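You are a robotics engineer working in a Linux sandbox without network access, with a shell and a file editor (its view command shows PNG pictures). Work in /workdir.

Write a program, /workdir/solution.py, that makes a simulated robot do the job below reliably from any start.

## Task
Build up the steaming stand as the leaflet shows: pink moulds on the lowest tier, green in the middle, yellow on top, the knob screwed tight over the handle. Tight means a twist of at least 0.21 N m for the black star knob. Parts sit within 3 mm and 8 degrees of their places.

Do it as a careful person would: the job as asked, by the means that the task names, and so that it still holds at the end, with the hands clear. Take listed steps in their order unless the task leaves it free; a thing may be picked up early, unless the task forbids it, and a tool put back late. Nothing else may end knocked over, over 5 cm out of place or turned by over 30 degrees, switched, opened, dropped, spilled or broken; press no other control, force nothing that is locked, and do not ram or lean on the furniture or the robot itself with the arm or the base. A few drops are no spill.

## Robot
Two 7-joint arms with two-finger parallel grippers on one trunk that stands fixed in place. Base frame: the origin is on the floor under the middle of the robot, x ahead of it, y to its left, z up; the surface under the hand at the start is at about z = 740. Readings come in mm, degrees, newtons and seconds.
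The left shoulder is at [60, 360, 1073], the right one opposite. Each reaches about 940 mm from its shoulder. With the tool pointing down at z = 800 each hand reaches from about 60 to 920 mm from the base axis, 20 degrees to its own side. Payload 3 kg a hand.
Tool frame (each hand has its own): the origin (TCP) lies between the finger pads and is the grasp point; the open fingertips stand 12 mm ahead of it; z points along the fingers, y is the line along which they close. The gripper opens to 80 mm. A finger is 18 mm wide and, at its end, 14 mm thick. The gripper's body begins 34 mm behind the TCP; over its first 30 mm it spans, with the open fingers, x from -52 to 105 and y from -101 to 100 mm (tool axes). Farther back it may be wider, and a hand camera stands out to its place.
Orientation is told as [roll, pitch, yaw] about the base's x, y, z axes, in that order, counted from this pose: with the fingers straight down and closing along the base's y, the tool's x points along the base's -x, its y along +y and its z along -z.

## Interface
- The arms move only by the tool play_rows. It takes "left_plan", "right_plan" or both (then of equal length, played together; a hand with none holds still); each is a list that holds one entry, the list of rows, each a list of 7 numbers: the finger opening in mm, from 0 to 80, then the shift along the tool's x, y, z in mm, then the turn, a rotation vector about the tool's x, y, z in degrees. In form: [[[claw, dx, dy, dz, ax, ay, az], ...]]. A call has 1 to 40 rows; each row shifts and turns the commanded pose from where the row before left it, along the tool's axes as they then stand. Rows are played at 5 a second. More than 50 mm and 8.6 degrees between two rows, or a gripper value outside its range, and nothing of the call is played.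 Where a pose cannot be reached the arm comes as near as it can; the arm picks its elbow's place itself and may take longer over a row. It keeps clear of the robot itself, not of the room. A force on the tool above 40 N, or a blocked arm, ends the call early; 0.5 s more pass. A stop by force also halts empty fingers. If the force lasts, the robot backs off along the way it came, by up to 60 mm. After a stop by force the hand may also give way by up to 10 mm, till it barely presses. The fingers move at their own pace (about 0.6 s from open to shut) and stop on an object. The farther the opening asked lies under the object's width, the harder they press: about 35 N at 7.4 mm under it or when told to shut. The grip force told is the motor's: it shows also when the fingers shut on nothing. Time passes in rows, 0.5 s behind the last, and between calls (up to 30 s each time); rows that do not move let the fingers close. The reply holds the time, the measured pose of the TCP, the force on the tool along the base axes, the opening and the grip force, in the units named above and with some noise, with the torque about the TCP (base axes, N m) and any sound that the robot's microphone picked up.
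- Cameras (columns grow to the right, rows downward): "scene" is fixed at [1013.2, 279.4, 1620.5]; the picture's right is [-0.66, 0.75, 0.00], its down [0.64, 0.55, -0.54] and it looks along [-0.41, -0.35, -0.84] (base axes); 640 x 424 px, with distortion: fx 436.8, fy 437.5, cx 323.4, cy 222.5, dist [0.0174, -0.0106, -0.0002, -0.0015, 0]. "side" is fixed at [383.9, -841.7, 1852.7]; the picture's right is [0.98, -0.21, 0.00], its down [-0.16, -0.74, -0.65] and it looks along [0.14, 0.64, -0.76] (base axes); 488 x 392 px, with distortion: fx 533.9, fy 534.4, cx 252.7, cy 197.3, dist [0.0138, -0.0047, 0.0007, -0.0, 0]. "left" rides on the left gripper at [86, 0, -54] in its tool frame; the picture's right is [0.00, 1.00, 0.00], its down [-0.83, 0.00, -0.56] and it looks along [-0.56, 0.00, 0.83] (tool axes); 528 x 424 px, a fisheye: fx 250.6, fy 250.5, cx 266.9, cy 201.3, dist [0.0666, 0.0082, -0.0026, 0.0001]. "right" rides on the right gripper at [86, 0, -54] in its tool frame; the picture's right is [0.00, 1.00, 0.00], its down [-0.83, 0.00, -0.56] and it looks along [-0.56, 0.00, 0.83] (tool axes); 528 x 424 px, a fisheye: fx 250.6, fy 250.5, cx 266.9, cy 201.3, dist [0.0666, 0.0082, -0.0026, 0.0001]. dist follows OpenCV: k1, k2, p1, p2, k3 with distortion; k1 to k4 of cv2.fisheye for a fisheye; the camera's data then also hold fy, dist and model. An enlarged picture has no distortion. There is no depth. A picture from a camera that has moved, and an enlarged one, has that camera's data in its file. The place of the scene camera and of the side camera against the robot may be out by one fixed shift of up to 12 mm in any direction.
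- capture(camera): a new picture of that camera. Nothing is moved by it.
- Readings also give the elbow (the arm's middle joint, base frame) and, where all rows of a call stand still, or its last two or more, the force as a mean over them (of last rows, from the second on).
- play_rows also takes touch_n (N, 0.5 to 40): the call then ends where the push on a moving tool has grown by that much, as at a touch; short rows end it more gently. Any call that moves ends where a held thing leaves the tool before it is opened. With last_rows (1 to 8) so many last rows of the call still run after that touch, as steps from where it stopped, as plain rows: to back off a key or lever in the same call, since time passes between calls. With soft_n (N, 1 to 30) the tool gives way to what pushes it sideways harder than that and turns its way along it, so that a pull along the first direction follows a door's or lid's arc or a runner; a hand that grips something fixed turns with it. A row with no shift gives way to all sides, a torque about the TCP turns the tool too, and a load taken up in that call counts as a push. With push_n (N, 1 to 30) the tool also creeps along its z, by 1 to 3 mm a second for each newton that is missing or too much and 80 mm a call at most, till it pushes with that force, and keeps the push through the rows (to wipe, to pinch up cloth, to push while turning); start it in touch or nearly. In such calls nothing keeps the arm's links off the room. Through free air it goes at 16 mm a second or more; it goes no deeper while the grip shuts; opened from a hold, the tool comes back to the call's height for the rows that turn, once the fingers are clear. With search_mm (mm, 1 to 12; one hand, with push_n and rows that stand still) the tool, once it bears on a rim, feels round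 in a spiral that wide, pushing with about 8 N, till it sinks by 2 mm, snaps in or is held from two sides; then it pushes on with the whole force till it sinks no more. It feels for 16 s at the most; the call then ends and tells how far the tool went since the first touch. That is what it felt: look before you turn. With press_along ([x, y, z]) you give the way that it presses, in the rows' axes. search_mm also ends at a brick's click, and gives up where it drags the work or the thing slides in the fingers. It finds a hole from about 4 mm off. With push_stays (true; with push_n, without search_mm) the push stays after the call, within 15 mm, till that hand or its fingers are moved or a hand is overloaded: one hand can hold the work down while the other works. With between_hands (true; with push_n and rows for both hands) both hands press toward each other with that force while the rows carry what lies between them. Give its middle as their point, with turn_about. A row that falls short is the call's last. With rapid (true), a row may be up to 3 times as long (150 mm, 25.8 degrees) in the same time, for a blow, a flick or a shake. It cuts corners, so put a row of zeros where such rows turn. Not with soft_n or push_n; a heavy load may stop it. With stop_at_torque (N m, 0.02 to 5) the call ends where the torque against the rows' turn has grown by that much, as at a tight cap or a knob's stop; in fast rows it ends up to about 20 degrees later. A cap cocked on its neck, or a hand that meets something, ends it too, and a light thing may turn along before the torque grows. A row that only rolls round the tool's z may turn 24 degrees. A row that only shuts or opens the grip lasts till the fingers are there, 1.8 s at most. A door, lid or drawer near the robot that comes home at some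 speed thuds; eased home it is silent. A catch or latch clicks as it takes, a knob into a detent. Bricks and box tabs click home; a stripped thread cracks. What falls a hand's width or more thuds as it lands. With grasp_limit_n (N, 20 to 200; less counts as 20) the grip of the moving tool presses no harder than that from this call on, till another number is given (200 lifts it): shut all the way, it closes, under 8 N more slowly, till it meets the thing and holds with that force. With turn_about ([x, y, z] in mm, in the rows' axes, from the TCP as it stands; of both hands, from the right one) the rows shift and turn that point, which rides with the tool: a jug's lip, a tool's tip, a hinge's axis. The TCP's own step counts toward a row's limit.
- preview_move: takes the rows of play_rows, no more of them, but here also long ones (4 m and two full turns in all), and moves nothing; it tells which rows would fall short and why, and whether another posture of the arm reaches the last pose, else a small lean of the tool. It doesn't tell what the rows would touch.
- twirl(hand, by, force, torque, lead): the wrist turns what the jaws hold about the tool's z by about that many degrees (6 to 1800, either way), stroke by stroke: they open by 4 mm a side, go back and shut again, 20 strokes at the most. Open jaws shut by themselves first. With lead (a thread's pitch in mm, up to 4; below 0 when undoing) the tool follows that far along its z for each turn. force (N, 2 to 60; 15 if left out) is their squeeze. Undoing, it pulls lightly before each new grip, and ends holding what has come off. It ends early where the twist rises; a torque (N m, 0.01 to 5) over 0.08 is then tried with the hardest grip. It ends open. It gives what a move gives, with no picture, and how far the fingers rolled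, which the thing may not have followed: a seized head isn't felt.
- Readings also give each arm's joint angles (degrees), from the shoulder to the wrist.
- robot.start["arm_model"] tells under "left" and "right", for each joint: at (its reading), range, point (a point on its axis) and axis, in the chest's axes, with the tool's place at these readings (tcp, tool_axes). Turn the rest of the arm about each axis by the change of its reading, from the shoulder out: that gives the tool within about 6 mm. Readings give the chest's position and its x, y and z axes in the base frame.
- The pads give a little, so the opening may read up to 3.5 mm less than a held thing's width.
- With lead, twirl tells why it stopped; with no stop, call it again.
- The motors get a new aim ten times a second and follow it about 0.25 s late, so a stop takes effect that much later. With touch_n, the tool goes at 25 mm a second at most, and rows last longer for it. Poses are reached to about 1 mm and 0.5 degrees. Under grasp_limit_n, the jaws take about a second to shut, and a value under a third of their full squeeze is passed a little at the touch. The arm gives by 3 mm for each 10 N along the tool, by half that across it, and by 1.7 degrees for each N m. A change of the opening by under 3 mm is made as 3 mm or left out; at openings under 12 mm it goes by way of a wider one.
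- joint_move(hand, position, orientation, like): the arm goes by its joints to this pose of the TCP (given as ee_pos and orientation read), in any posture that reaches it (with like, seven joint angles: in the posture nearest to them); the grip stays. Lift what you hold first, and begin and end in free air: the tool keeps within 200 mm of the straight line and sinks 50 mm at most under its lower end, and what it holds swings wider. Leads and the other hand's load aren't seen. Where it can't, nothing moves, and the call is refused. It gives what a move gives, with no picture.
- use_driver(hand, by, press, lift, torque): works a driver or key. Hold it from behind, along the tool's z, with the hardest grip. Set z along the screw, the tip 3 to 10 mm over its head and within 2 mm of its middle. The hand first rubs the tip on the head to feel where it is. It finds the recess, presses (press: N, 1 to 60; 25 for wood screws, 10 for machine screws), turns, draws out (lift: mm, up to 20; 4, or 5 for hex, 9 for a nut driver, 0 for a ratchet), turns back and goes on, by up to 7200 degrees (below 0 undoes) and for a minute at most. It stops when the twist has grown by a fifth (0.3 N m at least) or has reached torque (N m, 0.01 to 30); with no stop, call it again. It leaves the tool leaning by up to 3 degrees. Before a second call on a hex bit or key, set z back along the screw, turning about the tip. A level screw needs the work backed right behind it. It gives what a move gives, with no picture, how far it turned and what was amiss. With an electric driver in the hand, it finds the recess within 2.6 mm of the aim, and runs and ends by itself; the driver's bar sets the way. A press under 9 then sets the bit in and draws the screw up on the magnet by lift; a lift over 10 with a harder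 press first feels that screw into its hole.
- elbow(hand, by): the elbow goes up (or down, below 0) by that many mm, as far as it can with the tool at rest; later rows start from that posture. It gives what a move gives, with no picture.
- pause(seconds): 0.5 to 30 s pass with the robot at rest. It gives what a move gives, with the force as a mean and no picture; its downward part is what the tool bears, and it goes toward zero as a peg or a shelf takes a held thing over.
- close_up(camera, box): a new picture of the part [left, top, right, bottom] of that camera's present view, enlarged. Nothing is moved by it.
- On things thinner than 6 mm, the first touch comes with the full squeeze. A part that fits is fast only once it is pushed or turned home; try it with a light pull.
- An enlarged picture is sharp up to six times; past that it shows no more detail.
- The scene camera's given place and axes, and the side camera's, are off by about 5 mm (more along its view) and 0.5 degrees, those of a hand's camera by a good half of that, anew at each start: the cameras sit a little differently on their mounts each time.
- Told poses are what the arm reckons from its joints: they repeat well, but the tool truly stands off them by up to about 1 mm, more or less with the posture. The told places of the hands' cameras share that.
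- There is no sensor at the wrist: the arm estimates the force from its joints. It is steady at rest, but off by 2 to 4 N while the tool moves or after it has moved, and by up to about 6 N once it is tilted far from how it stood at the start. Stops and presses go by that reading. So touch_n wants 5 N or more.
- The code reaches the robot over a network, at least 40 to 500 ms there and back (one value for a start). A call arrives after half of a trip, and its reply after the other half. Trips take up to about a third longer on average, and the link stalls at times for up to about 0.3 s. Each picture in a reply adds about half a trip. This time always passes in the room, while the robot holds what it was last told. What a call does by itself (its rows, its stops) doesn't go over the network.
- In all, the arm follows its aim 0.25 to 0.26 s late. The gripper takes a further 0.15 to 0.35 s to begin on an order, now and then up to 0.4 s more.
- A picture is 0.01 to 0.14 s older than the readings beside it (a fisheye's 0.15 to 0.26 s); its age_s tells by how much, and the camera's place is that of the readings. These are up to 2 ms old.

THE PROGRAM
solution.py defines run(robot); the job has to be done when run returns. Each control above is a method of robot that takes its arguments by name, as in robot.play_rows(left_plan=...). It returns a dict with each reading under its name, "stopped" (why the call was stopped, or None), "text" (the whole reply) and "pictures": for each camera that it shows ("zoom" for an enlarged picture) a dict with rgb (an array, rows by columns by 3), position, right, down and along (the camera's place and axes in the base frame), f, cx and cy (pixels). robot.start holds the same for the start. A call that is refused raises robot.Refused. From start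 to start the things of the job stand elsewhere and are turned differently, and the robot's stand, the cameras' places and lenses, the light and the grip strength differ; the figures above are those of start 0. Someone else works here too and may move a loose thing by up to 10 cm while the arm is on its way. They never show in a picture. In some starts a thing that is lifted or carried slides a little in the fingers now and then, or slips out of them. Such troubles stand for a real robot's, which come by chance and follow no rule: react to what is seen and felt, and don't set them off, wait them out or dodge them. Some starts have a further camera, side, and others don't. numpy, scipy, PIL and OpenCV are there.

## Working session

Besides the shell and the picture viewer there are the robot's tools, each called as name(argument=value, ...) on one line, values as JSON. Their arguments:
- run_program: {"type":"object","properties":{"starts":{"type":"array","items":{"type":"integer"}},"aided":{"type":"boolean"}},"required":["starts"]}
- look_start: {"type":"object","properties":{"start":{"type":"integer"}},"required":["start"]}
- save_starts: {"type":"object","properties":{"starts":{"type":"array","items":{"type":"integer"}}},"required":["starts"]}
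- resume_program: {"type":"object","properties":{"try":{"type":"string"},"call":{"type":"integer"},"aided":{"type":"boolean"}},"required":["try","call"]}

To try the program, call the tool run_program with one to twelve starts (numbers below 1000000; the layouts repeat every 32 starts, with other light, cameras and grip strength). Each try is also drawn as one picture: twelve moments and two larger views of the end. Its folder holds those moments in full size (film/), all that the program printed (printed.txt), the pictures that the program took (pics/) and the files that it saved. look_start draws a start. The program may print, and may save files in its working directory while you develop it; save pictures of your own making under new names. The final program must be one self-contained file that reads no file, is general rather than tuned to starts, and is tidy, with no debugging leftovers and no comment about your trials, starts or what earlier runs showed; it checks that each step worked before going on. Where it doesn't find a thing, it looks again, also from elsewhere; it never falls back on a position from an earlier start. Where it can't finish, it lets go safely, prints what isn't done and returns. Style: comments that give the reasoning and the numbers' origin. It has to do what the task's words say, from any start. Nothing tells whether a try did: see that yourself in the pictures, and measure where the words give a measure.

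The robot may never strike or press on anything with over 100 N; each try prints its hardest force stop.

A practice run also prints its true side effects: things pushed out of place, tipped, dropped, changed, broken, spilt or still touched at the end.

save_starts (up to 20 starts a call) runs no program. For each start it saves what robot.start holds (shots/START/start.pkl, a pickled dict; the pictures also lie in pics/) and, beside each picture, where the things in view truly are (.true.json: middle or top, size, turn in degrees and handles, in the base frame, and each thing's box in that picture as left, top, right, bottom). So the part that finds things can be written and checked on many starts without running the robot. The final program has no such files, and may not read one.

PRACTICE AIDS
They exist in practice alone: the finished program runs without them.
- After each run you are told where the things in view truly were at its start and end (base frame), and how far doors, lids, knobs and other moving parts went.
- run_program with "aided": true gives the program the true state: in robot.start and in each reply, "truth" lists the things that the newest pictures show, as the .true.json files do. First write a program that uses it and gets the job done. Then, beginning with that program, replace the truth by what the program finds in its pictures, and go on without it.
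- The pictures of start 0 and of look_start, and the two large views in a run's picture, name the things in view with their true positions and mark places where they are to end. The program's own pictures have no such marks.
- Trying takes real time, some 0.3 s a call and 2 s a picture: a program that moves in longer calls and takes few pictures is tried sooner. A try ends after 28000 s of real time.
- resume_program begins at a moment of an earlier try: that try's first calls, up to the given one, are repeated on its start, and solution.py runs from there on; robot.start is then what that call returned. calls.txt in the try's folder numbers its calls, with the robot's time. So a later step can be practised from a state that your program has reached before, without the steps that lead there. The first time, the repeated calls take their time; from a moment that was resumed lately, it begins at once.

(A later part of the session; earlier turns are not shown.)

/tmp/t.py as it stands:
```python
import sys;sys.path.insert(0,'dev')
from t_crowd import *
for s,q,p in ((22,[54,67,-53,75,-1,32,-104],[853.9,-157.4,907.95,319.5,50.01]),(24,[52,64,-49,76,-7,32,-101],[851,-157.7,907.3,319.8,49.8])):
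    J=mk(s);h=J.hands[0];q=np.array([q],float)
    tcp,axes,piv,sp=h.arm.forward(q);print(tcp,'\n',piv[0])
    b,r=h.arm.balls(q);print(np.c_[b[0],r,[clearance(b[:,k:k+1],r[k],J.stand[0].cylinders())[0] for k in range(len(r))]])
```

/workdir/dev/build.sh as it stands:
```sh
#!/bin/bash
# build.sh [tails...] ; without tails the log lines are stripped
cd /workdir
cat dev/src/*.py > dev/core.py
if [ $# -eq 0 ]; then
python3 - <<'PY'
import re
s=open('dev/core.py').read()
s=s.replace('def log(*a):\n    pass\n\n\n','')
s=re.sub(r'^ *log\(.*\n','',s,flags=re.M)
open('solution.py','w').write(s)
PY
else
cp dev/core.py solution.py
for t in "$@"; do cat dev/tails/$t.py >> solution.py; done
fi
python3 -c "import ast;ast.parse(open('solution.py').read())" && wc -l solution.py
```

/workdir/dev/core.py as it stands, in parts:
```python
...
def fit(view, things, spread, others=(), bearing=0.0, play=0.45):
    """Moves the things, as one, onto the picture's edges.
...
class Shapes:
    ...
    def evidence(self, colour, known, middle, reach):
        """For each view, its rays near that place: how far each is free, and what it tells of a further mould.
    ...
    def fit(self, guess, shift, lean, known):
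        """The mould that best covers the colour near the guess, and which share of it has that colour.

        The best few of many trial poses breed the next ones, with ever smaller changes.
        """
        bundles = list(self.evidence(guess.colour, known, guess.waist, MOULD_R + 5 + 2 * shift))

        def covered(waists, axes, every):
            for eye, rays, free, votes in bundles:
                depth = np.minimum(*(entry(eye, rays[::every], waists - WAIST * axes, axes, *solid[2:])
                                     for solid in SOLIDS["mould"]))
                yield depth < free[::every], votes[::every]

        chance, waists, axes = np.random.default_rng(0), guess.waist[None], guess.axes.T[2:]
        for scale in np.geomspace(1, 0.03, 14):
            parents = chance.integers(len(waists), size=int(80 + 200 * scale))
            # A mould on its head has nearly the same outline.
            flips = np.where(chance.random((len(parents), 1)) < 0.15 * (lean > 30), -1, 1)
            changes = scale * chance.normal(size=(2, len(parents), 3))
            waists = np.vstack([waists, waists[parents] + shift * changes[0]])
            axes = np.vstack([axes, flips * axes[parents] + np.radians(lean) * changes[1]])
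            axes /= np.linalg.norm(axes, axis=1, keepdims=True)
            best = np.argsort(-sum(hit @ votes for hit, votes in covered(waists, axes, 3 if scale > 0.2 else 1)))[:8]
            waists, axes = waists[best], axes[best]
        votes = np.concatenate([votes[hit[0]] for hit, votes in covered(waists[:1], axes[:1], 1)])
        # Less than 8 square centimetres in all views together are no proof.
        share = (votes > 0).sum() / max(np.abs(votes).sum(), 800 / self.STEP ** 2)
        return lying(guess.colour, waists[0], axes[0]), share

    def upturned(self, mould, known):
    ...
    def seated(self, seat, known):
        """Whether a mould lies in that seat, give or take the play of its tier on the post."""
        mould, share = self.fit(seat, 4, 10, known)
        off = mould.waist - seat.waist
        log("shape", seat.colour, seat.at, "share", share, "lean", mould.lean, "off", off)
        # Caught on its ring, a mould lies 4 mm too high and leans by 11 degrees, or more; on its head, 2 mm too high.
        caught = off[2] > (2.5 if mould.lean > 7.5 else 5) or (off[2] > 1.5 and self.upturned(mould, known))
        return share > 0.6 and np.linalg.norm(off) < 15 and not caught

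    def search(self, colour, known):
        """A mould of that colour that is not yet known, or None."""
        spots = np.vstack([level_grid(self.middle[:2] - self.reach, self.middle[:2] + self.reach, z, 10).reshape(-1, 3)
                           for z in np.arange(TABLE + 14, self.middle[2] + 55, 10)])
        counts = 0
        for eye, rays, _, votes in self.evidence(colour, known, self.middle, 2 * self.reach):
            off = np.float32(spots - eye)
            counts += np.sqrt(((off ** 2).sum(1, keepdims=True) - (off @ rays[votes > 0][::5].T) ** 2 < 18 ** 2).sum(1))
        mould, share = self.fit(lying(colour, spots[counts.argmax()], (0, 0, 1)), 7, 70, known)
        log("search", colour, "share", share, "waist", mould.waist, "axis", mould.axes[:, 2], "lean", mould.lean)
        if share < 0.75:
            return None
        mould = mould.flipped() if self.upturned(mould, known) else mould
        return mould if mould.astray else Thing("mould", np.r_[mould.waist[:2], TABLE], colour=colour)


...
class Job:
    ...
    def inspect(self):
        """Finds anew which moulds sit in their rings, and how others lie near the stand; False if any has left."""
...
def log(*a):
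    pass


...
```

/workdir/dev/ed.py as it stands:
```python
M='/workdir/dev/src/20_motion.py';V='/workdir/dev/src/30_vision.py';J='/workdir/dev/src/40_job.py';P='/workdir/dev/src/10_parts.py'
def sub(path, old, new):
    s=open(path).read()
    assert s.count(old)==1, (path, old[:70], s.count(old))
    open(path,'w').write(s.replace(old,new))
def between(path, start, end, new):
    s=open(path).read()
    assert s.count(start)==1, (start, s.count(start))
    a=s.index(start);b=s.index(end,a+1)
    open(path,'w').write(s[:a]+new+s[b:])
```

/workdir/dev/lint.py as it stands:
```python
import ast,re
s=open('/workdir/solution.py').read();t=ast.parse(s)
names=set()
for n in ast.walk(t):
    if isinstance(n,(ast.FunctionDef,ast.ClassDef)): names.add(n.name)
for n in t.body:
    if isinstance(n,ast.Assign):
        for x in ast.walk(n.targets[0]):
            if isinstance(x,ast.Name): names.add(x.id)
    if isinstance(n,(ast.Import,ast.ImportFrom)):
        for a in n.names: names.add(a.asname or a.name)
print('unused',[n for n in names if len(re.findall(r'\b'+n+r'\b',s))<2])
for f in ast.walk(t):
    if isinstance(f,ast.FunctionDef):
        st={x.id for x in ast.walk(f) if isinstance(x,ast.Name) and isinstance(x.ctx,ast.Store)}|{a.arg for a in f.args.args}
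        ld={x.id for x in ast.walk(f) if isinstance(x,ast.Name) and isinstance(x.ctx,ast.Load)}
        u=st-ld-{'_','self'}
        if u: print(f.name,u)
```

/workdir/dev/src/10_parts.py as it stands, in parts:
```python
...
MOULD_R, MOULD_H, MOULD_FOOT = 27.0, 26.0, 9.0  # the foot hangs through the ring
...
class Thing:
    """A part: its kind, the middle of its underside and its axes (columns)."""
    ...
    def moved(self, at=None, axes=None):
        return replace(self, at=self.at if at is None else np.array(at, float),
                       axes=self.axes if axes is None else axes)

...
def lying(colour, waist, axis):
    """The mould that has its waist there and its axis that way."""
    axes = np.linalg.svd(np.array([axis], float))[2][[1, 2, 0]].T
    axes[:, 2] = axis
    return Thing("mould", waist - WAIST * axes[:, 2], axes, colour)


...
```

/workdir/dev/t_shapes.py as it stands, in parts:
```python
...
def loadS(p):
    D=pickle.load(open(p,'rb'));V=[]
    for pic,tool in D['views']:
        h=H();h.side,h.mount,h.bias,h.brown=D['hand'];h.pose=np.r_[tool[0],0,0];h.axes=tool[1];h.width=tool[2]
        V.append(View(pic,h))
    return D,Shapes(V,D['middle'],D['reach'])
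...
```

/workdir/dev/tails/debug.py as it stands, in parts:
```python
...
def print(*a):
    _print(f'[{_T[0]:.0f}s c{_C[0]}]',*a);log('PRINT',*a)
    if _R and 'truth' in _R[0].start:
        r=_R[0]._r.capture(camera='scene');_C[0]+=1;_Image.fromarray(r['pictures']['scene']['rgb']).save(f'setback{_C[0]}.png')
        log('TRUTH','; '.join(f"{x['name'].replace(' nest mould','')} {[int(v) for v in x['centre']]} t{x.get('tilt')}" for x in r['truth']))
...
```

```bash
cd /workdir; grep -n "== inspect\|shape \|search\|AROUND" runs/050_start26/log.txt | tail -34; echo; grep -n "== inspect\|shape \|search\|AROUND" runs/050_start28/log.txt | tail -15; echo; for s in 26 28 29 30 31 34; do grep "^shape" runs/050_start$s/log.txt | awk -v s=$s '{for(i=1;i<=NF;i++) if($i=="share" && $(i+1)<0.75) print s, $0}'; done
```

```text
568:shape green [741.62 -26.22 808.  ] share 0.91 lean 1.96 off [ 0.88 -0.32 -0.33]
569:shape pink [741.83 -26.49 762.  ] share 0.88 lean 0.21 off [ 2.48  0.38 -0.04]
570:shape pink [661.89 -23.43 762.  ] share 0.95 lean 0.41 off [ 1.37 -0.27  0.05]
571:shape pink [ 658.83 -103.38  762.  ] share 0.95 lean 0.41 off [ 1.47 -0.35 -0.2 ]
572:shape pink [ 738.77 -106.43  762.  ] share 0.91 lean 7.43 off [ 4.27 -0.78 -3.18]
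656:== inspect c400 t=972
664:   AROUND shapes411 [(-46, 22), (75, 62), (135, 62), (-150, 62)] 
666:shape yellow [743.62 -32.96 854.  ] share 0.96 lean 0.83 off [2.42 1.58 0.15]
667:shape yellow [664.09 -24.34 854.  ] share 0.97 lean 1.67 off [2.99 2.09 0.18]
668:shape yellow [ 655.47 -103.88  854.  ] share 0.99 lean 1.15 off [2.83 1.79 0.08]
669:shape yellow [ 735.01 -112.49  854.  ] share 0.97 lean 1.61 off [ 3.12  1.41 -0.68]
670:shape green [661.   -26.67 808.  ] share 0.95 lean 2.9 off [5.96 5.62 0.17]
671:shape green [ 657.98 -106.61  808.  ] share 0.9 lean 4.23 off [ 0.79  5.9  -0.51]
672:shape green [ 737.93 -109.63  808.  ] share 0.98 lean 11.6 off [-1.85 -0.52  2.86]
673:shape green [740.94 -29.69 808.  ] share 0.93 lean 0.53 off [ 5.7  -0.89 -0.1 ]
674:search green share 0.83 waist [667.59 -21.15 821.34] axis [ 0.02  0.07 -1.  ] lean 175.79
675:shape pink [741.15 -29.95 762.  ] share 0.9 lean 6.86 off [ 5.22  2.32 -3.12]
676:shape pink [661.21 -26.9  762.  ] share 0.96 lean 1.91 off [ 6.33  5.57 -0.17]
677:shape pink [ 658.16 -106.84  762.  ] share 0.94 lean 24.3 off [-1.37  5.24 -2.28]
678:shape pink [ 738.1 -109.9  762. ] share 0.96 lean 5.21 off [-1.26 -1.46  0.77]
689:== inspect c414 t=1008
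697:   AROUND shapes425 [(30, 32), (-59, 62), (-135, 62), (149, 62)] 
699:shape yellow [746.28 -29.69 854.  ] share 0.98 lean 0.6 off [ 0.84 -0.71  0.21]
700:shape yellow [666.71 -21.32 854.  ] share 0.99 lean 0.37 off [ 1.3  -0.54  0.26]
701:shape yellow [ 658.35 -100.88  854.  ] share 0.98 lean 1.41 off [ 1.7  -1.35 -0.05]
702:shape yellow [ 737.91 -109.25  854.  ] share 0.97 lean 0.46 off [ 1.48 -1.62  0.04]
703:shape green [663.77 -23.54 808.  ] share 0.96 lean 0.8 off [4.05 2.01 0.2 ]
704:shape green [ 660.75 -103.48  808.  ] share 0.96 lean 3.82 off [-0.35  2.85 -1.04]
705:shape green [ 740.69 -106.5   808.  ] share 0.92 lean 1.46 off [-0.85 -1.92 -0.41]
706:shape green [743.71 -26.56 808.  ] share 0.88 lean 5.4 off [ 2.52 -3.83 -2.37]
707:shape pink [743.92 -26.82 762.  ] share 0.84 lean 27.66 off [ 4.78 -2.5  -4.11]
708:shape pink [663.98 -23.77 762.  ] share 0.92 lean 6.29 off [ 4.17  1.73 -1.71]
709:shape pink [ 660.92 -103.71  762.  ] share 0.96 lean 0.14 off [-1.02  2.19 -0.07]
710:shape pink [ 740.86 -106.77  762.  ] share 0.89 lean 1.03 off [ 0.18 -3.3  -0.61]

812:shape pink [775.58 -20.87 762.  ] share 0.94 lean 3.64 off [ 0.05 -0.26 -1.  ]
923:== inspect c590 t=1501
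932:   AROUND shapes601 [(150, 62), (-135, 63), (-75, 63), (44, 22)] 
942:shape yellow [777.46  48.98 854.  ] share 0.97 lean 13.25 off [-0.29 -0.17  2.14]
944:shape yellow [698.11  59.19 854.  ] share 0.99 lean 0.16 off [ 0.23  0.12 -0.11]
945:shape yellow [687.91 -20.16 854.  ] share 0.98 lean 0.36 off [ 0.09 -1.    0.28]
946:shape yellow [767.26 -30.36 854.  ] share 0.98 lean 0.46 off [-0.18  0.57 -0.07]
947:shape green [777.17  48.08 808.  ] share 0.72 lean 1.84 off [ 1.4   0.39 -0.47]
948:shape green [697.95  59.26 808.  ] share 0.94 lean 1.62 off [ 0.46 -0.04  0.14]
949:shape green [686.78 -19.96 808.  ] share 0.97 lean 2.24 off [ 1.83 -0.2  -0.49]
950:shape green [765.99 -31.13 808.  ] share 0.95 lean 1.82 off [ 2.56  0.16 -1.07]
951:shape pink [777.62  48.56 762.  ] share 0.76 lean 5.14 off [1.33 1.14 0.71]
952:shape pink [698.36  59.43 762.  ] share 0.91 lean 2.82 off [-0.26  0.45 -0.51]
953:shape pink [687.5  -19.83 762.  ] share 0.95 lean 1.31 off [ 0.13  1.18 -1.48]
954:shape pink [766.76 -30.7  762.  ] share 0.89 lean 4.45 off [ 0.82 -0.75 -2.09]

28 shape pink [765.81  60.62 762.  ] share 0.0 lean 19.07 off [ -2.33  -8.97 -41.83]
28 shape pink [686.49  50.17 762.  ] share 0.0 lean 23.13 off [ -1.5  -10.3  -38.41]
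28 shape pink [696.94 -29.14 762.  ] share 0.0 lean 43.93 off [  4.43  10.9  -34.45]
28 shape pink [766.34  61.07 762.  ] share 0.0 lean 19.07 off [ -2.33  -8.97 -41.83]
28 shape pink [697.32 -28.57 762.  ] share 0.0 lean 28.61 off [  3.88  12.21 -38.45]
28 shape green [764.87  59.6  808.  ] share 0.0 lean 27.89 off [ -8.06  -0.75 -35.73]
28 shape green [696.39 -30.45 808.  ] share 0.02 lean 31.8 off [  7.34   4.23 -34.65]
28 shape green [775.66 -19.66 808.  ] share 0.01 lean 24.2 off [ -6.67  -3.58 -36.34]
28 shape green [763.65  59.52 808.  ] share 0.01 lean 32.48 off [  0.86  -3.76 -35.96]
28 shape green [695.35 -30.67 808.  ] share 0.03 lean 31.04 off [  3.73   0.2  -36.32]
28 shape green [695.1  -30.61 808.  ] share 0.02 lean 35.07 off [  1.57  -2.11 -37.02]
28 shape pink [775.26 -20.49 762.  ] share 0.64 lean 7.3 off [1.29 1.97 0.85]
28 shape green [773.92 -22.14 808.  ] share 0.67 lean 7.91 off [3.07 3.27 2.02]
28 shape pink [774.54 -21.52 762.  ] share 0.71 lean 5.03 off [1.8  2.81 0.84]
28 shape pink [765.56  58.5  762.  ] share 0.74 lean 6.65 off [-4.89  2.2   3.01]
28 shape green [777.17  48.08 808.  ] share 0.72 lean 1.84 off [ 1.4   0.39 -0.47]
30 shape green [607.71  80.6  808.  ] share 0.0 lean 23.76 off [-15.18   4.42 -39.78]
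30 shape green [608.89   0.6  808.  ] share 0.0 lean 21.88 off [ -0.48  -4.41 -42.46]
30 shape green [688.88   1.78 808.  ] share 0.0 lean 19.11 off [ -9.01  -0.55 -40.08]
30 shape green [687.7   81.77 808.  ] share 0.0 lean 18.13 off [-14.28  -1.08 -40.41]
30 shape green [608.88   2.11 808.  ] share 0.21 lean 20.93 off [ 16.75  -6.07 -33.49]
30 shape green [689.23  81.76 808.  ] share 0.0 lean 22.68 off [  2.35  -4.48 -38.5 ]
30 shape green [612.25  85.34 808.  ] share 0.0 lean 28.17 off [ -3.12  -4.   -42.04]
30 shape green [603.65   5.8  808.  ] share 0.0 lean 23.36 off [  1.23  -5.53 -42.19]
30 shape green [691.78  76.75 808.  ] share 0.0 lean 20.35 off [-13.18   1.62 -39.54]
30 shape yellow [687.62   0.74 854.  ] share 0.0 lean 20.86 off [-14.22  -1.02 -39.51]
30 shape yellow [686.84  80.74 854.  ] share 0.01 lean 16.59 off [  4.32  -0.6  -38.94]
30 shape yellow [606.84  79.96 854.  ] share 0.0 lean 25.39 off [  1.74  -4.94 -42.1 ]
30 shape yellow [607.62  -0.03 854.  ] share 0.09 lean 30.25 off [  1.63  -6.88 -42.67]
31 shape pink [759.78  40.85 762.  ] share 0.7 lean 5.89 off [2.11 0.28 2.45]
31 shape green [760.55  41.23 808.  ] share 0.64 lean 6.61 off [-4.53  2.09  3.74]
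31 shape pink [759.94  41.24 762.  ] share 0.71 lean 5.0 off [ 2.53 -0.69  1.68]
31 shape pink [762.06  40.   762.  ] share 0.73 lean 4.46 off [ 1.08 -0.21  0.51]
34 shape pink [699.17  74.13 762.  ] share 0.0 lean 30.3 off [ -5.86 -16.02 -38.14]
34 shape pink [619.22  76.91 762.  ] share 0.0 lean 12.11 off [ -0.26  -9.79 -40.39]
34 shape pink [696.39  -5.83 762.  ] share 0.0 lean 22.17 off [ -1.18   4.3  -38.33]
34 shape pink [698.72  73.87 762.  ] share 0.0 lean 29.75 off [ -5.84 -16.03 -38.46]
34 shape pink [618.77  76.66 762.  ] share 0.0 lean 24.42 off [  0.49 -13.47 -38.79]
34 shape pink [695.94  -6.08 762.  ] share 0.0 lean 8.17 off [-10.55   3.18 -39.8 ]
```

```bash
cd /workdir; for d in runs/04[4-9]*; do grep "^shape" $d/log.txt 2>/dev/null | awk -v s=$d '{for(i=1;i<=NF;i++) if($i=="share" && $(i+1)<0.72 && $(i+1)>0.25) print s, $0}'; done | head -40
cp -r dev/src dev/bak/src_c13
cd dev; python3 - <<'EOF'
from ed import *
sub(V,'''        """The mould that best covers the colour near the guess, and which share of it has that colour.

        The best few of many trial poses breed the next ones, with ever smaller changes.
        """
        bundles = list(self.evidence(guess.colour, known, guess.waist, MOULD_R + 5 + 2 * shift))
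''','''        """The mould that best covers the colour near the guess, which share of it has that colour, and its votes.

        The best few of many trial poses breed the next ones, with ever smaller changes.
        """
        bundles = list(self.evidence(guess.colour, known, guess.waist, MOULD_R + 5 + 2 * np.max(shift)))
''')
sub(V,'''        return lying(guess.colour, waists[0], axes[0]), share
''','''        return lying(guess.colour, waists[0], axes[0]), share, votes.sum()
''')
sub(V,'''        mould, share = self.fit(seat, 4, 10, known)
''','''        mould, share, votes = self.fit(seat, 4, 10, known)
''')
sub(V,'''        return share > 0.6 and np.linalg.norm(off) < 15 and not caught
''','''        if caught:  # a mould that is mostly hidden fits many poses; a level one has to be 0.6 square centimetres worse
            level = self.fit(seat.moved(seat.at + (0, 0, 0.7)), np.array([4, 4, 0]), 0, known)[2]
            log("   gain", votes - level)
            caught = (votes - level) * self.STEP ** 2 > 60
        return share > 0.55 and np.linalg.norm(off) < 15 and not caught
''')
sub(V,"mould, share = self.fit(lying(","mould, share, _ = self.fit(lying(")
EOF
./build.sh debug
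cat > /workdir/dev/t_inspect.py <<'EOF'
import sys; sys.path.insert(0,'/workdir/dev')
from t_shapes import *
from multiprocessing import Pool
def one(p):
    D,S=loadS(p);out=[]
    if D['reach']<100: return out
    j=Job.__new__(Job); j.stand=[Thing(*t) for t in D['stand']]; j.loose=[Thing(*t) for t in D['loose']]; j.setbacks=1
    j.around=lambda *a:S
    L=[]
    core.log=lambda *a:L.append(a)
    S.search=lambda *a:None
    j.inspect()
    for k,a in enumerate(L):
        if a[0]=='shape':
            last=a
        if a[0]=='   gain':
            T=[x for x in D['truth'] if 'mould' in x['name'] and np.linalg.norm(np.array(x['centre'])-last[2]-(0,0,17))<25]
            out.append(f"{p.split('runs/')[1]:28s} {last[1]:6s} sh {last[4]:.2f} lean {last[6]:4.1f} dz {last[8][2]:4.1f} gain {a[1]:5.0f} {[(int(x['centre'][2]),x['tilt']) for x in T]}")
    return out
if __name__=='__main__':
    P=sorted(sum([glob.glob('/workdir/runs/'+g+'*/shapes*.pkl') for g in sys.argv[1:]],[]))
    with Pool(2) as pool:
        for o in pool.imap(one,P):
            for l in o: print(l,flush=True)
EOF
cd /workdir; OMP_NUM_THREADS=1 OPENBLAS_NUM_THREADS=1 timeout 560 python3 dev/t_inspect.py 04[5-9] 05 > /tmp/gain.txt 2>&1; wc -l /tmp/gain.txt; awk '$10<130' /tmp/gain.txt | head -60
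```

```text
runs/046_start17 shape green [653.78 -51.25 808.  ] share 0.35 lean 30.61 off [ -1.39  -9.56 -39.52]
runs/046_start17 shape green [653.19 -50.19 808.  ] share 0.33 lean 15.79 off [-11.84 -10.07 -40.59]
runs/046_start17 shape green [653.73 -50.89 808.  ] share 0.35 lean 33.03 off [ -1.82  -9.65 -39.7 ]
runs/046_start17 shape green [653.71 -50.73 808.  ] share 0.31 lean 18.98 off [-11.12  -9.01 -40.78]
runs/048_start24 shape yellow [685.26 -69.86 854.  ] share 0.33 lean 41.12 off [ -5.17 -16.78 -34.68]
2058 solution.py
75 /tmp/gain.txt
046_start17/shapes315.pkl    green  sh 0.91 lean 27.6 dz  4.8 gain   117 [(828, 30)]
046_start17/shapes315.pkl    green  sh 0.73 lean 15.4 dz  5.5 gain    37 [(827, 16)]
046_start17/shapes345.pkl    green  sh 0.91 lean 27.1 dz  5.1 gain   110 [(828, 30)]
046_start17/shapes345.pkl    green  sh 0.90 lean 13.0 dz  5.7 gain    54 [(827, 16)]
046_start17/shapes789.pkl    yellow sh 0.96 lean  7.9 dz  3.8 gain    47 [(876, 180)]
046_start17/shapes820.pkl    yellow sh 0.96 lean 11.6 dz  2.2 gain   109 [(876, 180)]
047_start24/shapes396.pkl    yellow sh 1.00 lean 11.8 dz  5.3 gain   115 [(872, 13)]
047_start24/shapes396.pkl    yellow sh 0.99 lean 20.8 dz  5.8 gain   110 [(873, 29)]
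047_start4/shapes621.pkl     green  sh 0.91 lean 12.1 dz  7.0 gain    29 [(827, 22)]
047_start4/shapes634.pkl     green  sh 0.86 lean  6.6 dz  6.2 gain    45 [(827, 22)]
047_start4/shapes634.pkl     green  sh 0.91 lean 27.1 dz  5.0 gain   119 [(827, 27)]
049_start4/shapes637.pkl     green  sh 0.87 lean 18.4 dz  4.9 gain    44 [(827, 22)]
049_start4/shapes757.pkl     green  sh 0.78 lean 41.6 dz  4.4 gain    37 [(827, 21)]
049_start4/shapes775.pkl     green  sh 0.77 lean 39.4 dz  4.6 gain    45 [(827, 21)]
049_start4/shapes822.pkl     green  sh 0.83 lean 12.0 dz  6.7 gain    72 [(827, 22)]
049_start4/shapes840.pkl     green  sh 0.80 lean  4.2 dz  7.3 gain    67 [(827, 22)]
049_start4/shapes856.pkl     green  sh 0.83 lean 16.6 dz  4.2 gain    65 [(827, 22)]
050_start26/shapes411.pkl    green  sh 0.98 lean 11.6 dz  2.9 gain    10 []
050_start31/shapes211.pkl    pink   sh 0.96 lean 15.8 dz  3.5 gain    14 []
050_start31/shapes225.pkl    pink   sh 0.97 lean 13.7 dz  3.4 gain    13 []
```

```bash
cd /workdir; ls runs/050_start30 | grep -v "^fit\|^state\|^shapes"; cat dev/ev.sh | head -20; for s in 26 28 29 30 31 34; do echo == $s; grep "^on " runs/050_start$s/log.txt; done
```

```text
calls.txt
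film
film.png
log.txt
pics
printed.txt
solution.py
view014.pkl
view022.pkl
view024.pkl
view031.pkl
view089.pkl
view120.pkl
view169.pkl
#!/bin/bash
# ev.sh RUNDIR : the steps on the loose tiers with what the truth showed
grep -E "WATCH|mould end|^== (adv|sli|ins|rel|scr)|PRINT|SOUND|^left|^slid|^twist|^twirl|^PEEK" $1/log.txt | awk '/slide_on/{f=1} f' | sed 's/base \[[^]]*\] [-0-9.]*//; s/tier:/T/g; s/WATCH//; s/ t=.*//' | grep -vE "BAD.*[gy][0-3]:dz(9|10|11|12) t[012] dyaw0" | grep -v "== adv" | awk '{k=$0; sub(/c[0-9]+/,"",k); gsub(/ dyaw0/,"",k)} k!=p {print} {p=k}' | cut -c1-170
== 26
on 0.85 [-0.19  0.25  0.51] 0.09 -0.01
on 0.93 [-0.11 -0.02 -0.02] 0.04 0.27
on 0.87 [ 0.27 -0.13 -0.49] 0.17 0.36
on 0.99 [ 2.07 -1.25 -0.08] 0.16 -22.39
== 28
on 0.83 [-0.49 -0.45  0.44] 0.14 0.28
on 0.87 [0.11 0.08 0.37] 0.22 0.07
on 0.74 [ 0.11 -0.67 -1.82] 0.93 -0.06
on 0.99 [2.   0.4  0.02] 0.29 27.2
== 29
on 0.77 [ 0.08 -0.37  0.68] 0.21 0.12
on 0.78 [ 0.52 -0.1   1.03] 0.31 0.31
on 0.83 [ 0.16  0.22 -0.22] 1.28 -0.22
on 0.98 [1.87 1.18 0.17] 0.39 0.36
== 30
on 0.9 [ 0.68 -0.09  0.6 ] 0.14 0.11
on 0.83 [-0.   -0.06  0.22] 0.18 -0.23
on 0.74 [-0.14  0.41 -1.3 ] 0.47 0.05
on 0.94 [ 1.43  0.31 -0.12] 0.15 39.73
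== 31
on 0.82 [-0.27 -0.36  0.35] 0.0 0.18
on 0.89 [0.39 0.26 0.44] 0.09 -0.13
on 0.85 [-0.25  0.22  0.33] 0.29 0.5
on 0.86 [ 0.29 -0.03 -0.8 ] 0.41 0.07
on 0.74 [-1.56 -0.27  2.06] 0.17 -12.39
== 34
on 0.68 [ 0.63 -0.26 -0.05] 0.1 0.27
on 0.85 [-0.35  0.38  0.56] 0.13 -0.08
on 0.79 [ 0.05  0.29 -0.29] 1.31 0.07
on 0.91 [0.21 0.37 0.47] 1.05 -2.64
```

```bash
cd /workdir; grep -E "^== (adv|ins|rel|scr|rig|sli)|^shape.*share 0\.[6-9]|PRINT|^twist|^twirl" runs/050_start30/log.txt | grep -v "== adv" | tail -75 | cut -c1-130
```

```text
shape pink [688.97   2.63 762.  ] share 0.92 lean 0.16 off [-1.12 -0.2   0.06]
== right c225 t=480 ('green mould', array([606.4 ,  94.  , 816.72]))
== inspect c244 t=529
shape green [683.19  -2.79 808.  ] share 0.98 lean 1.42 off [-0.38  0.    0.07]
shape pink [686.44  81.96 762.  ] share 0.96 lean 1.79 off [0.02 0.78 0.47]
shape pink [606.45  80.76 762.  ] share 0.98 lean 2.33 off [-0.5  0.4  0.6]
shape pink [607.64   0.77 762.  ] share 0.94 lean 1.22 off [-0.48 -0.22 -0.01]
shape pink [687.64   1.97 762.  ] share 0.9 lean 0.17 off [ 0.14  0.05 -0.13]
== right c253 t=553 ('green mould', array([402.5, -60. , 757.5]))
== inspect c314 t=690
shape green [611.36  84.69 808.  ] share 0.98 lean 0.78 off [0.35 1.4  0.34]
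shape green [602.37   5.2  808.  ] share 0.98 lean 1.03 off [0.38 0.75 0.78]
shape green [681.86  -3.8  808.  ] share 0.97 lean 1.06 off [0.82 0.59 0.41]
shape green [690.86  75.7  808.  ] share 0.98 lean 0.91 off [0.57 0.89 0.41]
shape pink [685.33  81.13 762.  ] share 0.96 lean 0.49 off [0.2  1.66 0.18]
shape pink [605.34  79.94 762.  ] share 0.98 lean 0.96 off [ 0.61  0.59 -0.19]
shape pink [606.54  -0.05 762.  ] share 0.98 lean 0.75 off [ 0.27  0.11 -0.44]
shape pink [686.53   1.14 762.  ] share 0.93 lean 1.95 off [ 0.89  0.75 -0.78]
== slide_on c331 t=731 right
PRINT Setback: the yellow mould is no longer where it was seen.
== inspect c349 t=774
shape green [612.66  84.56 808.  ] share 0.96 lean 0.6 off [-0.91  1.72 -0.05]
shape green [603.66   5.07 808.  ] share 0.94 lean 0.89 off [-0.47  0.82  0.3 ]
shape green [683.16  -3.93 808.  ] share 0.9 lean 1.0 off [0.06 0.98 0.27]
shape green [692.15  75.57 808.  ] share 0.94 lean 1.26 off [-0.68  1.02  0.39]
shape pink [686.63  81.   762.  ] share 0.92 lean 0.96 off [ 0.85  2.33 -1.05]
shape pink [606.64  79.81 762.  ] share 0.94 lean 0.67 off [-0.29  0.5  -0.31]
shape pink [607.83  -0.18 762.  ] share 0.96 lean 1.61 off [-0.77  0.54  0.05]
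shape pink [687.82   1.01 762.  ] share 0.92 lean 7.97 off [ 0.97  1.14 -0.43]
== inspect c427 t=942
shape yellow [687.     0.41 854.  ] share 0.98 lean 1.8 off [1.33 1.18 0.15]
shape yellow [686.04  80.4  854.  ] share 0.99 lean 0.68 off [-0.55  1.35  0.39]
shape yellow [606.05  79.45 854.  ] share 0.99 lean 1.21 off [0.62 1.54 0.48]
shape yellow [607.01  -0.55 854.  ] share 0.99 lean 1.71 off [0.91 1.17 0.79]
shape green [611.95  84.13 808.  ] share 0.96 lean 2.12 off [-0.79  2.39  0.19]
shape green [602.96   4.64 808.  ] share 0.98 lean 2.64 off [-0.22  1.15 -0.02]
shape green [682.45  -4.35 808.  ] share 0.93 lean 2.25 off [0.39 2.   0.16]
shape green [691.45  75.14 808.  ] share 0.93 lean 1.46 off [-0.25  1.43  0.32]
shape pink [685.92  80.58 762.  ] share 0.91 lean 1.59 off [ 0.74  1.84 -0.75]
shape pink [605.93  79.38 762.  ] share 0.95 lean 1.89 off [ 0.41  1.1  -0.13]
shape pink [607.13  -0.61 762.  ] share 0.98 lean 2.71 off [-0.68  0.61 -1.29]
shape pink [687.12   0.59 762.  ] share 0.95 lean 2.22 off [ 0.41  1.99 -1.81]
== slide_on c442 t=977 right
== inspect c452 t=997
shape yellow [686.21   1.47 854.  ] share 0.97 lean 0.44 off [ 1.81 -0.25  0.02]
shape yellow [685.29  81.46 854.  ] share 0.97 lean 0.66 off [-0.02  0.31 -0.41]
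shape yellow [605.3   80.54 854.  ] share 0.99 lean 1.36 off [ 1.1  -0.01  0.1 ]
shape yellow [606.22   0.54 854.  ] share 0.98 lean 0.23 off [ 1.54 -0.65  0.06]
shape green [611.19  85.21 808.  ] share 0.95 lean 3.22 off [ 0.4   0.16 -0.13]
shape green [602.19   5.72 808.  ] share 0.96 lean 2.96 off [-0.14 -0.46 -0.79]
shape green [681.68  -3.28 808.  ] share 0.91 lean 2.95 off [ 1.82 -1.01 -1.15]
shape green [690.68  76.21 808.  ] share 0.87 lean 3.26 off [-0.32  0.34 -1.38]
shape pink [685.15  81.65 762.  ] share 0.88 lean 27.32 off [ 3.8   0.37 -3.52]
shape pink [605.16  80.46 762.  ] share 0.95 lean 0.37 off [ 1.12 -0.5  -0.02]
shape pink [606.36   0.46 762.  ] share 0.94 lean 1.05 off [ 0.21 -1.05 -0.34]
shape pink [686.35   1.66 762.  ] share 0.9 lean 2.76 off [ 1.24 -0.89 -1.72]
== screw_down c474 t=1045 right
twirl 45.2 {'stopped': None, 'clock': 1108.3, 'fingers rolled': 1000.0, 'strokes': 7}
twirl 45.2 {'stopped': None, 'clock': 1172.5, 'fingers rolled': 950.0, 'strokes': 6}
twirl 45.2 {'stopped': None, 'clock': 1196.8, 'fingers rolled': 165.0, 'strokes': 3}
twist 0.37 -0.04
== inspect c506 t=1231
shape yellow [685.09  -0.56 854.  ] share 0.97 lean 1.15 off [ 1.06 -1.01  0.13]
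shape yellow [689.35  79.32 854.  ] share 0.98 lean 0.68 off [ 0.01  0.25 -0.04]
shape yellow [609.46  83.59 854.  ] share 0.99 lean 1.46 off [0.09 0.05 0.39]
shape yellow [605.2   3.7 854. ] share 0.98 lean 0.35 off [ 0.81 -0.87 -0.02]
shape green [612.7   85.72 808.  ] share 0.97 lean 4.09 off [ 2.79  2.38 -1.15]
shape green [603.71   6.23 808.  ] share 0.94 lean 6.05 off [-2.59  2.19  0.72]
shape green [683.2   -2.77 808.  ] share 0.91 lean 2.54 off [-1.92 -3.38 -0.62]
shape green [692.2   76.72 808.  ] share 0.91 lean 2.01 off [ 0.26 -2.73 -1.09]
shape pink [686.67  82.16 762.  ] share 0.84 lean 5.15 off [ 3.78 -0.24 -2.64]
shape pink [606.68  80.97 762.  ] share 0.92 lean 6.64 off [ 2.98  2.23 -2.19]
shape pink [607.88   0.97 762.  ] share 0.93 lean 0.18 off [-3.15  1.81 -0.02]
shape pink [687.87   2.17 762.  ] share 0.87 lean 0.85 off [-1.97 -2.86 -0.69]
PRINT Done: all parts are on the stand, and the knob is tight.
```

```bash
cd /workdir; cat runs/050_start26/printed.txt | head; head -60 runs/050_start26/log.txt | cut -c1-170; echo; cat runs/050_start29/printed.txt | head;  head -50 runs/050_start29/log.txt | cut -c1-170
```

```text
[1000s c411] Setback: a mould has left its ring.
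[1051s c429] Done: all parts are on the stand, and the knob is tight.
fit 1 right tier 1 m 0.75 s 0.96 at [665.43 -16.54 768.  ] yaw -0.6 lean 0.0 d [ 0.38  0.06 -0.  ]
fit 2 right tier 1 m 0.26 s 0.95 at [ 636.51 -519.11  768.  ] yaw 16.16 lean 0.0 d [ 0.21  2.24 -0.  ]
fit 3 right tier 1 m 0.29 s 0.97 at [ 724.13 -623.57  768.  ] yaw -3.31 lean 0.0 d [-0.92  0.28 -0.  ]
fit 4 right tier 1 m 0.3 s 1.0 at [468.16 -61.99 768.  ] yaw -34.13 lean 0.0 d [-2.14 -1.39 -0.  ]
fit 5 right tier 1 m 0.89 s 0.96 at [666.02 -15.86 768.  ] yaw -0.9 lean 0.0 d [ 0.59  0.68 -0.  ]
  play c2 right 11  -> [ 379.3 -499.4 1050.2  180.1    0. ] w 80.0 F [1.6 0.2 0.3] J [ -8 -36 -15 155 -10  61 -15] 
  play c3 left 12  -> [639.7  -8.3 956.9 165.2  -0.2] w 80.0 F [-0.2  1.  -0.7] J [23 31 12 92 -7 57 22] 
fit 6 left tier 1 m 0.17 s 0.92 at [680.76  -4.91 762.15] yaw 4.58 lean 0.59 d [-0.26 -0.31 -5.85]
  play c5 left 17  -> [ 381.8  500.6 1052.4  180.     0.2] w 80.0 F [-0.3 -0.4 -0.1] J [ -9 -35 -14 154 -10  61 -16] 
   PRED [ 0. -0. -0.  1. -0. -0.  0.] miss [ 1.8  0.6  2.4 -0.   0.2]
  play c6 right 22  -> [629.   22.3 984.5 315.   25. ] w 80.0 F [ 1.2 -1.3 -0.1] J [ 30  28  11  94 -35  61 -77] 
fit 7 right tier 1 m 0.83 s 1.0 at [702.01 -66.39 768.  ] yaw -2.07 lean 0.0 d [ 0.16 -0.29 -0.  ]
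fit 8 right tier 1 m 0.32 s 0.97 at [907.34  62.09 768.  ] yaw 4.56 lean 0.0 d [-1.26 -3.06  0.  ]
fit 9 right tier 1 m 0.34 s 0.97 at [907.39  61.85 768.  ] yaw 4.64 lean 0.0 d [-1.21 -0.8   0.  ]
fit 10 right tier 1 m 0.31 s 0.86 at [ 770.41 -128.31  768.  ] yaw -9.23 lean 0.0 d [ 1.06  0.04 -0.  ]
fit 11 right tier 1 m 0.84 s 1.0 at [701.18 -66.18 768.  ] yaw -2.02 lean 0.0 d [-0.83  0.21 -0.  ]
  play c9 right 22  -> [ 378.4 -499.3 1050.4  180.     0.3] w 80.0 F [ 2.  -1.3  0. ] J [ -8 -36 -15 155 -10  61 -15] 
  play c10 left 19  -> [672.7 -59.7 956.7 164.8  -0.1] w 80.0 F [-0.4  0.4  0.6] J [26 42 12 73 -9 65 24] 
   PRED [-0.  0. -0. -0.  0.  0. -0.] miss [-2.06 -1.17 -0.7  -0.2  -0.1 ]
fit 12 left tier 1 m 0.94 s 0.88 at [700.04 -64.67 770.45] yaw -1.66 lean 0.16 d [-1.15  0.26  2.45]
  play c12 left 21  -> [ 663.2  -104.7  1012.2    45.28   24.8 ] w 80.0 F [ 0.8  0.9 -0.7] J [ 30  46  22  63 -42  78 -78] 
fit 13 left tier 1 m 0.83 s 0.88 at [702.36 -66.75 771.4 ] yaw -1.86 lean 0.56 d [-0.08 -0.57  3.4 ]
  play c14 left 12  -> [679.9 -61.8 958.3 -15.2  15.2] w 80.0 F [-0.7  0.1  0.4] J [   6   42   37   87  -39   48 -139] 
fit 14 left tier 1 m 0.88 s 0.85 at [701.98 -67.27 771.14] yaw -1.8 lean 0.46 d [0.8  0.16 3.14]
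  play c16 left 8  -> [596.5  -38.7  901.7  -14.88  44.9 ] w 80.0 F [ 0.6 -0.3  1.6] J [  23   28   11  113 -105   17  -65] 
fit 15 left tier 1 m 0.89 s 0.84 at [700.85 -66.81 771.18] yaw -1.93 lean 0.58 d [-0.34  0.62  3.18]
  play c18 left 29  -> [ 381.6   500.4  1051.43  179.7    -0.1 ] w 80.0 F [ 0.   0.5 -1.1] J [-11 -35 -12 154  -8  60 -17] 
  play c19 right 16  -> [675.1 -75.  960.2 195.   -0.3] w 80.0 F [ 0.7 -0.6  1.8] J [18 29  8 95 -5 56 13] 
fit 16 right tier 1 m 0.9 s 0.83 at [702.32 -64.14 764.12] yaw -2.07 lean 0.08 d [ 2.39  0.79 -3.88]
  play c21 right 16  -> [ 687.7   -13.   1013.1   284.81   25.2 ] w 80.0 F [ 2.5 -0.9  0.3] J [ 26  41  14  67 -32  84 -60] 
fit 17 right tier 1 m 0.95 s 0.89 at [700.96 -66.39 764.68] yaw -2.07 lean 0.25 d [-0.22 -0.21 -3.32]
  play c23 right 16  -> [729.  -58.3 958.3 375.    0.1] w 80.0 F [ 1.9 -0.5 -0.8] J [   0   45   34   76  -26   66 -158] 
fit 18 right tier 1 m 0.91 s 0.84 at [701.56 -66.46 764.22] yaw -1.94 lean 0.54 d [-2.12 -0.28 -3.78]
  play c25 right 15  -> [593.   -65.6  904.1  360.22  45.  ] w 80.0 F [ 0.6 -0.9  0.7] J [  13   20   16  125 -105   24  -58] 
fit 19 right tier 1 m 0.95 s 0.86 at [704.15 -66.27 764.81] yaw -2.14 lean 0.36 d [ 1.72 -0.09 -3.19]
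  play c27 right 18  -> [ 766.9  -184.7   985.04  374.73   25.  ] w 80.0 F [ 0.5 -0.4  1.4] J [  -4   28   19  103  -16   26 -171] 
fit 21 right handle 1 m 0.1 s 0.55 at [502.43 -92.03 740.  ] yaw 20.88 lean 0.0 d [ 1.89  0.48 -0.  ]
fit 22 right knob 1 m 0.88 s 1.0 at [ 536.83 -221.51  740.  ] yaw -3.3 lean 0.0 d [-0.71  0.26  0.  ]
view 20 right [ 819.54 -171.27 1073.91] missing Counter({('mould', 'pink'): 2, ('mould', 'green'): 1, ('handle', ''): 1}) cpu 1.99
  play c31 right 25  -> [ 527.7  -163.3   984.54  210.09   25.3 ] w 80.0 F [ 2.5 -1.1 -0.5] J [ 29  13  -5 112  -2  80  -6] 
fit 24 right handle 1 m 0.38 s 0.94 at [562.46 -55.15 740.  ] yaw 101.77 lean 0.0 d [1.63 0.82 0.  ]
fit 25 right handle 1 m 0.38 s 1.0 at [ 231.12 -186.97  740.  ] yaw 89.84 lean 0.0 d [-0.71  0.75 -0.  ]
view 23 right [ 481.83 -189.47 1074.  ] missing Counter({('handle', ''): 1}) cpu 1.56
  play c35 right 13  -> [ 378.8  -500.4  1048.34  179.8     0.  ] w 80.0 F [2.2 0.1 1.1] J [  4 -38 -26 155 -18  62  -9] 
  play c36 left 13  -> [529.1  143.5  982.43 150.22  25.1 ] w 80.0 F [ 1.4  0.5 -2.1] J [ 13  15  13 110  -5  81  -1] 
fit 27 left handle 1 m 0.23 s 1.0 at [646.48 406.05 740.  ] yaw 62.75 lean 0.0 d [-0.72 -1.19 -0.  ]
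fit 28 left handle 1 m 0.37 s 1.0 at [530.83 359.73 740.  ] yaw 9.87 lean 0.0 d [ 1.38  1.24 -0.  ]
fit 29 left handle 1 m 0.24 s 1.0 at [230.9  179.52 740.  ] yaw 89.82 lean 0.0 d [-0.3   0.29 -0.  ]
fit 30 left handle 1 m 0.3 s 1.0 at [545.22 361.45 740.  ] yaw 11.43 lean 0.0 d [0.02 0.71 0.  ]
fit 31 left handle 1 m 0.34 s 1.0 at [230.17 -15.04 740.  ] yaw 89.81 lean 0.0 d [-0.77 -0.53  0.  ]
fit 32 left handle 1 m 0.76 s 0.77 at [548.73   0.12 740.  ] yaw 102.23 lean 0.0 d [-0.72 -0.87 -0.  ]
view 26 left [ 482.2   169.49 1066.89] missing Counter() cpu 1.76
== advance c43 t=88
== pick c43 t=88 right ('pink mould', array([ 658.78, -283.42,  740.  ]))
  play c44 left 13  -> [ 380.3   500.4  1049.93  179.7     0.1 ] w 80.0 F [ 0.1 -0.3 -0.9] J [-12 -35 -12 155  -8  60 -18] 
  play c45 right 14  -> [ 661.1  -282.5   822.54  180.1    34.8 ] w 64.0 F [ 1.8 -2.6  0.1] J [ 16  51 -14  77  13  88  -1] 
fit 33 right pink mould 1 m 1.0 s 1.0 at [ 658.56 -284.78  740.  ] yaw 0.0 lean 0.0 d [-0.22 -0.12 -0.  ]
  play c47 right 5  -> [ 659.6  -284.9   806.14  180.16   35.1 ] w 64.0 F [ 1.6 -1.4  1.8] J [ 16  53 -13  77  13  87  -1] 
  play c48 right 5 {'touch_n': 7.0} -> [ 660.6  -284.    766.94  180.1    35.1 ] w 64.0 F [ 1.3 -1.8  0.2] J [ 15  57 -13  75  13  84  -1] 
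  play c49 right 1  -> [ 660.6  -284.    766.84  179.8    35.1 ] w 52.5 F [ 1.1 -1.8 -0.1] J [ 15  57 -13  75  14  84  -1] 

[1007s c398] Done: all parts are on the stand, and the knob is tight.
fit 1 right tier 1 m 0.75 s 0.98 at [654.19 -48.76 768.  ] yaw -2.66 lean 0.0 d [ 0.44  0.54 -0.  ]
fit 2 right tier 1 m 0.57 s 0.96 at [823.94  73.1  768.  ] yaw -0.14 lean 0.0 d [-0.81 -0.35 -0.  ]
fit 3 right tier 1 m 0.47 s 0.97 at [ 823.3  -163.75  768.  ] yaw -0.3 lean 0.0 d [ 4.8 -0.2 -0. ]
fit 4 right tier 1 m 0.27 s 0.97 at [ 793.47 -435.32  768.  ] yaw 0.25 lean 0.0 d [ 0.72 -2.02  0.  ]
fit 5 right tier 1 m 0.81 s 0.98 at [654.46 -48.39 768.  ] yaw -2.67 lean 0.0 d [ 0.27  0.37 -0.  ]
  play c2 right 13  -> [ 379.3 -499.7 1049.9  180.     0. ] w 80.0 F [-0.8  0.8  1.4] J [ -6 -36 -17 155 -12  61 -14] 
  play c3 left 13  -> [627.5 -42.2 957.6 165.1   0.2] w 80.0 F [-0.4  0.6 -0.2] J [ 22  33  16  89 -10  59  26] 
fit 6 left tier 1 m 0.21 s 0.95 at [639.5  -40.92 768.1 ] yaw -5.79 lean 0.57 d [ 0.03 -1.28  0.1 ]
  play c5 left 18  -> [ 382.   500.8 1048.   179.5    0. ] w 80.0 F [ 0.4 -0.3  0. ] J [-11 -35 -12 155  -8  60 -18] 
  play c6 right 22  -> [615.4  -9.7 984.  314.9  24.9] w 80.0 F [-1.2 -0.8  1.8] J [ 31  23   8 102 -34  57 -78] 
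fit 7 right tier 1 m 0.79 s 1.0 at [709.99 -52.96 768.  ] yaw -1.99 lean 0.0 d [ 0.29  0.79 -0.  ]
fit 8 right tier 1 m 0.35 s 0.95 at [907.37  88.88 768.  ] yaw 6.78 lean 0.0 d [-2.33  3.63 -0.  ]
fit 9 right tier 1 m 0.31 s 0.97 at [912.58  24.61 768.  ] yaw 16.13 lean 0.0 d [ 0.38 -1.64  0.  ]
fit 10 right tier 1 m 0.23 s 0.87 at [530.83 185.24 768.  ] yaw -30.66 lean 0.0 d [-0.37 -2.01  0.  ]
fit 11 right tier 1 m 0.75 s 1.0 at [709.04 -52.88 768.  ] yaw -2.01 lean 0.0 d [-0.95  0.08 -0.  ]
  play c9 right 22  -> [ 380.8 -500.1 1051.4  180.2   -0.2] w 80.0 F [-0.1  0.5  0.5] J [ -5 -36 -17 155 -12  61 -14] 
  play c10 left 19  -> [685.3 -44.5 958.5 165.1  -0.1] w 80.0 F [-1.2  0.4  0. ] J [ 23  43  14  72 -11  66  23] 
   PRED [-0. -0.  0.  1.  0. -0.  0.] miss [ 2.57  1.8   1.05  0.1  -0.1 ]
fit 12 left tier 1 m 0.91 s 0.92 at [698.54 -52.06 776.01] yaw -1.93 lean 0.38 d [-2.99  0.82  8.01]
  play c12 left 21  -> [ 669.7  -91.8 1010.9   45.2   24.8] w 80.0 F [-1.5  1.   0.7] J [ 28  45  24  65 -43  77 -78] 
fit 13 left tier 1 m 0.79 s 0.92 at [712.58 -46.54 779.97] yaw -1.94 lean 0.28 d [-0.21  0.1  11.97]
  play c14 left 12  -> [687.4 -47.  958.2 -14.9  15.4] w 80.0 F [-1.3  0.8 -0.2] J [   2   42   40   88  -41   49 -139] 
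fit 14 left tier 1 m 0.85 s 0.91 at [717.47 -53.01 778.57] yaw -1.95 lean 0.39 d [ 0.93 -0.13 10.57]
  play c16 left 9  -> [600.6 -51.4 903.   -0.1  44.9] w 80.0 F [-2.4  1.4  1.8] J [ 24  29  17 111 -90  32 -66] 
fit 15 left tier 1 m 0.26 s 0.9 at [712.06 -47.8  765.74] yaw -6.01 lean 0.44 d [-0.73  0.09 -2.26]
  play c18 left 28  -> [ 381.6  500.  1050.6  179.8    0.3] w 80.0 F [-0.5  0.4  0.7] J [-16 -34  -7 154  -5  60 -20] 
  play c19 right 25  -> [656.5  -40.3  984.7  344.98  24.6 ] w 80.0 F [-1.8  0.3 -0.3] J [  27   20    4  109  -32   37 -111] 
fit 16 right tier 1 m 0.83 s 1.0 at [710.1  -52.94 768.  ] yaw -1.95 lean 0.0 d [ 0.4   0.11 -0.  ]
fit 17 right tier 1 m 0.31 s 0.87 at [912.99  77.12 768.  ] yaw 1.11 lean 0.0 d [ 3.04 -4.08  0.  ]
fit 18 right tier 1 m 0.32 s 0.66 at [437.48  75.45 768.  ] yaw 29.33 lean 0.0 d [-0.22 -2.75 -0.  ]
fit 19 right tier 1 m 0.36 s 0.97 at [834.34  78.38 768.  ] yaw -1.97 lean 0.0 d [ 1.14  0.18 -0.  ]
fit 20 right tier 1 m 0.8 s 1.0 at [709.22 -53.24 768.  ] yaw -1.78 lean 0.0 d [-0.88 -0.31 -0.  ]
  play c22 right 23  -> [682.  -60.  958.5 195.    0.1] w 80.0 F [0.7 1.3 1.6] J [ 36  32 -13  91   8  58   6] 
fit 21 right tier 1 m 0.92 s 0.83 at [713.44 -54.79 763.06] yaw -1.92 lean 0.08 d [ 2.97  0.95 -4.94]
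  play c24 right 16  -> [ 694.5    -0.1  1012.4   284.93   25.2 ] w 80.0 F [0.  0.7 0.9] J [ 38  44  -4  63 -21  83 -65] 
fit 22 right tier 1 m 0.91 s 0.87 at [710.85 -53.08 763.11] yaw -1.94 lean 0.07 d [ 0.38  0.16 -4.89]
  play c26 right 16  -> [735.8 -46.7 958.2 375.    0.2] w 80.0 F [-0.1  1.8 -0.3] J [  13   43   17   72  -13   66 -164] 
fit 23 right tier 1 m 0.91 s 0.82 at [706.45 -54.05 762.96] yaw -1.93 lean 0.18 d [-2.77 -0.8  -5.04]
  play c28 right 17  -> [601.5  -54.   904.7  360.11  44.9 ] w 80.0 F [0.8 0.2 0.9] J [  30   21   -1  122 -101   19  -57] 
fit 24 right tier 1 m 0.93 s 0.86 at [711.05 -53.45 762.26] yaw -1.87 lean 0.19 d [ 1.83 -0.2  -5.74]
  play c30 right 18  -> [ 766.5  -184.7   984.03  374.86   24.8 ] w 80.0 F [ 1.1  0.9 -0.3] J [   8   27    6  104   -5   25 -178] 
fit 26 right knob 1 m 0.21 s 1.0 at [ 721.3  -557.66  740.  ] yaw 26.61 lean 0.0 d [ 0.9 -1.7  0. ]
fit 27 right knob 1 m 0.12 s 0.74 at [ 644.64 -556.17  740.  ] yaw 0.39 lean 0.0 d [-3.02 -0.2   0.  ]
fit 28 right knob 1 m 0.19 s 1.0 at [948.72 -77.38 740.  ] yaw 29.15 lean 0.0 d [-0.43  0.59  0.  ]
fit 29 right knob 1 m 0.13 s 1.0 at [ 672.29 -552.35  740.  ] yaw 8.82 lean 0.0 d [-1.11  1.37 -0.  ]
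fit 30 right knob 1 m 0.14 s 1.0 at [954.64  36.3  740.  ] yaw 8.93 lean 0.0 d [-1.26 -0.98 -0.  ]
view 25 right [ 821.4  -171.72 1074.84] missing Counter({('mould', 'pink'): 2, ('mould', 'yellow'): 1, ('handle', ''): 1, ('knob', ''): 1}) cpu 2.51
  play c37 right 25  -> [ 528.   -161.7   984.53  209.96   25.2 ] w 80.0 F [-0.8  1.4  0.4] J [ 50  15 -28 111   4  80 -10] 
fit 32 right handle 1 m 0.81 s 1.0 at [462.32 172.29 740.  ] yaw 91.82 lean 0.0 d [ 0.26 -0.11  0.  ]
fit 33 right handle 1 m 0.41 s 1.0 at [ 231.18 -188.53  740.  ] yaw 90.13 lean 0.0 d [-0.39  2.07 -0.  ]
```

```bash
cd /workdir; dev/build.sh debug; python3 dev/lint.py
```

```text
2058 solution.py
unused ['__getattr__', '_os', '_restore']
```

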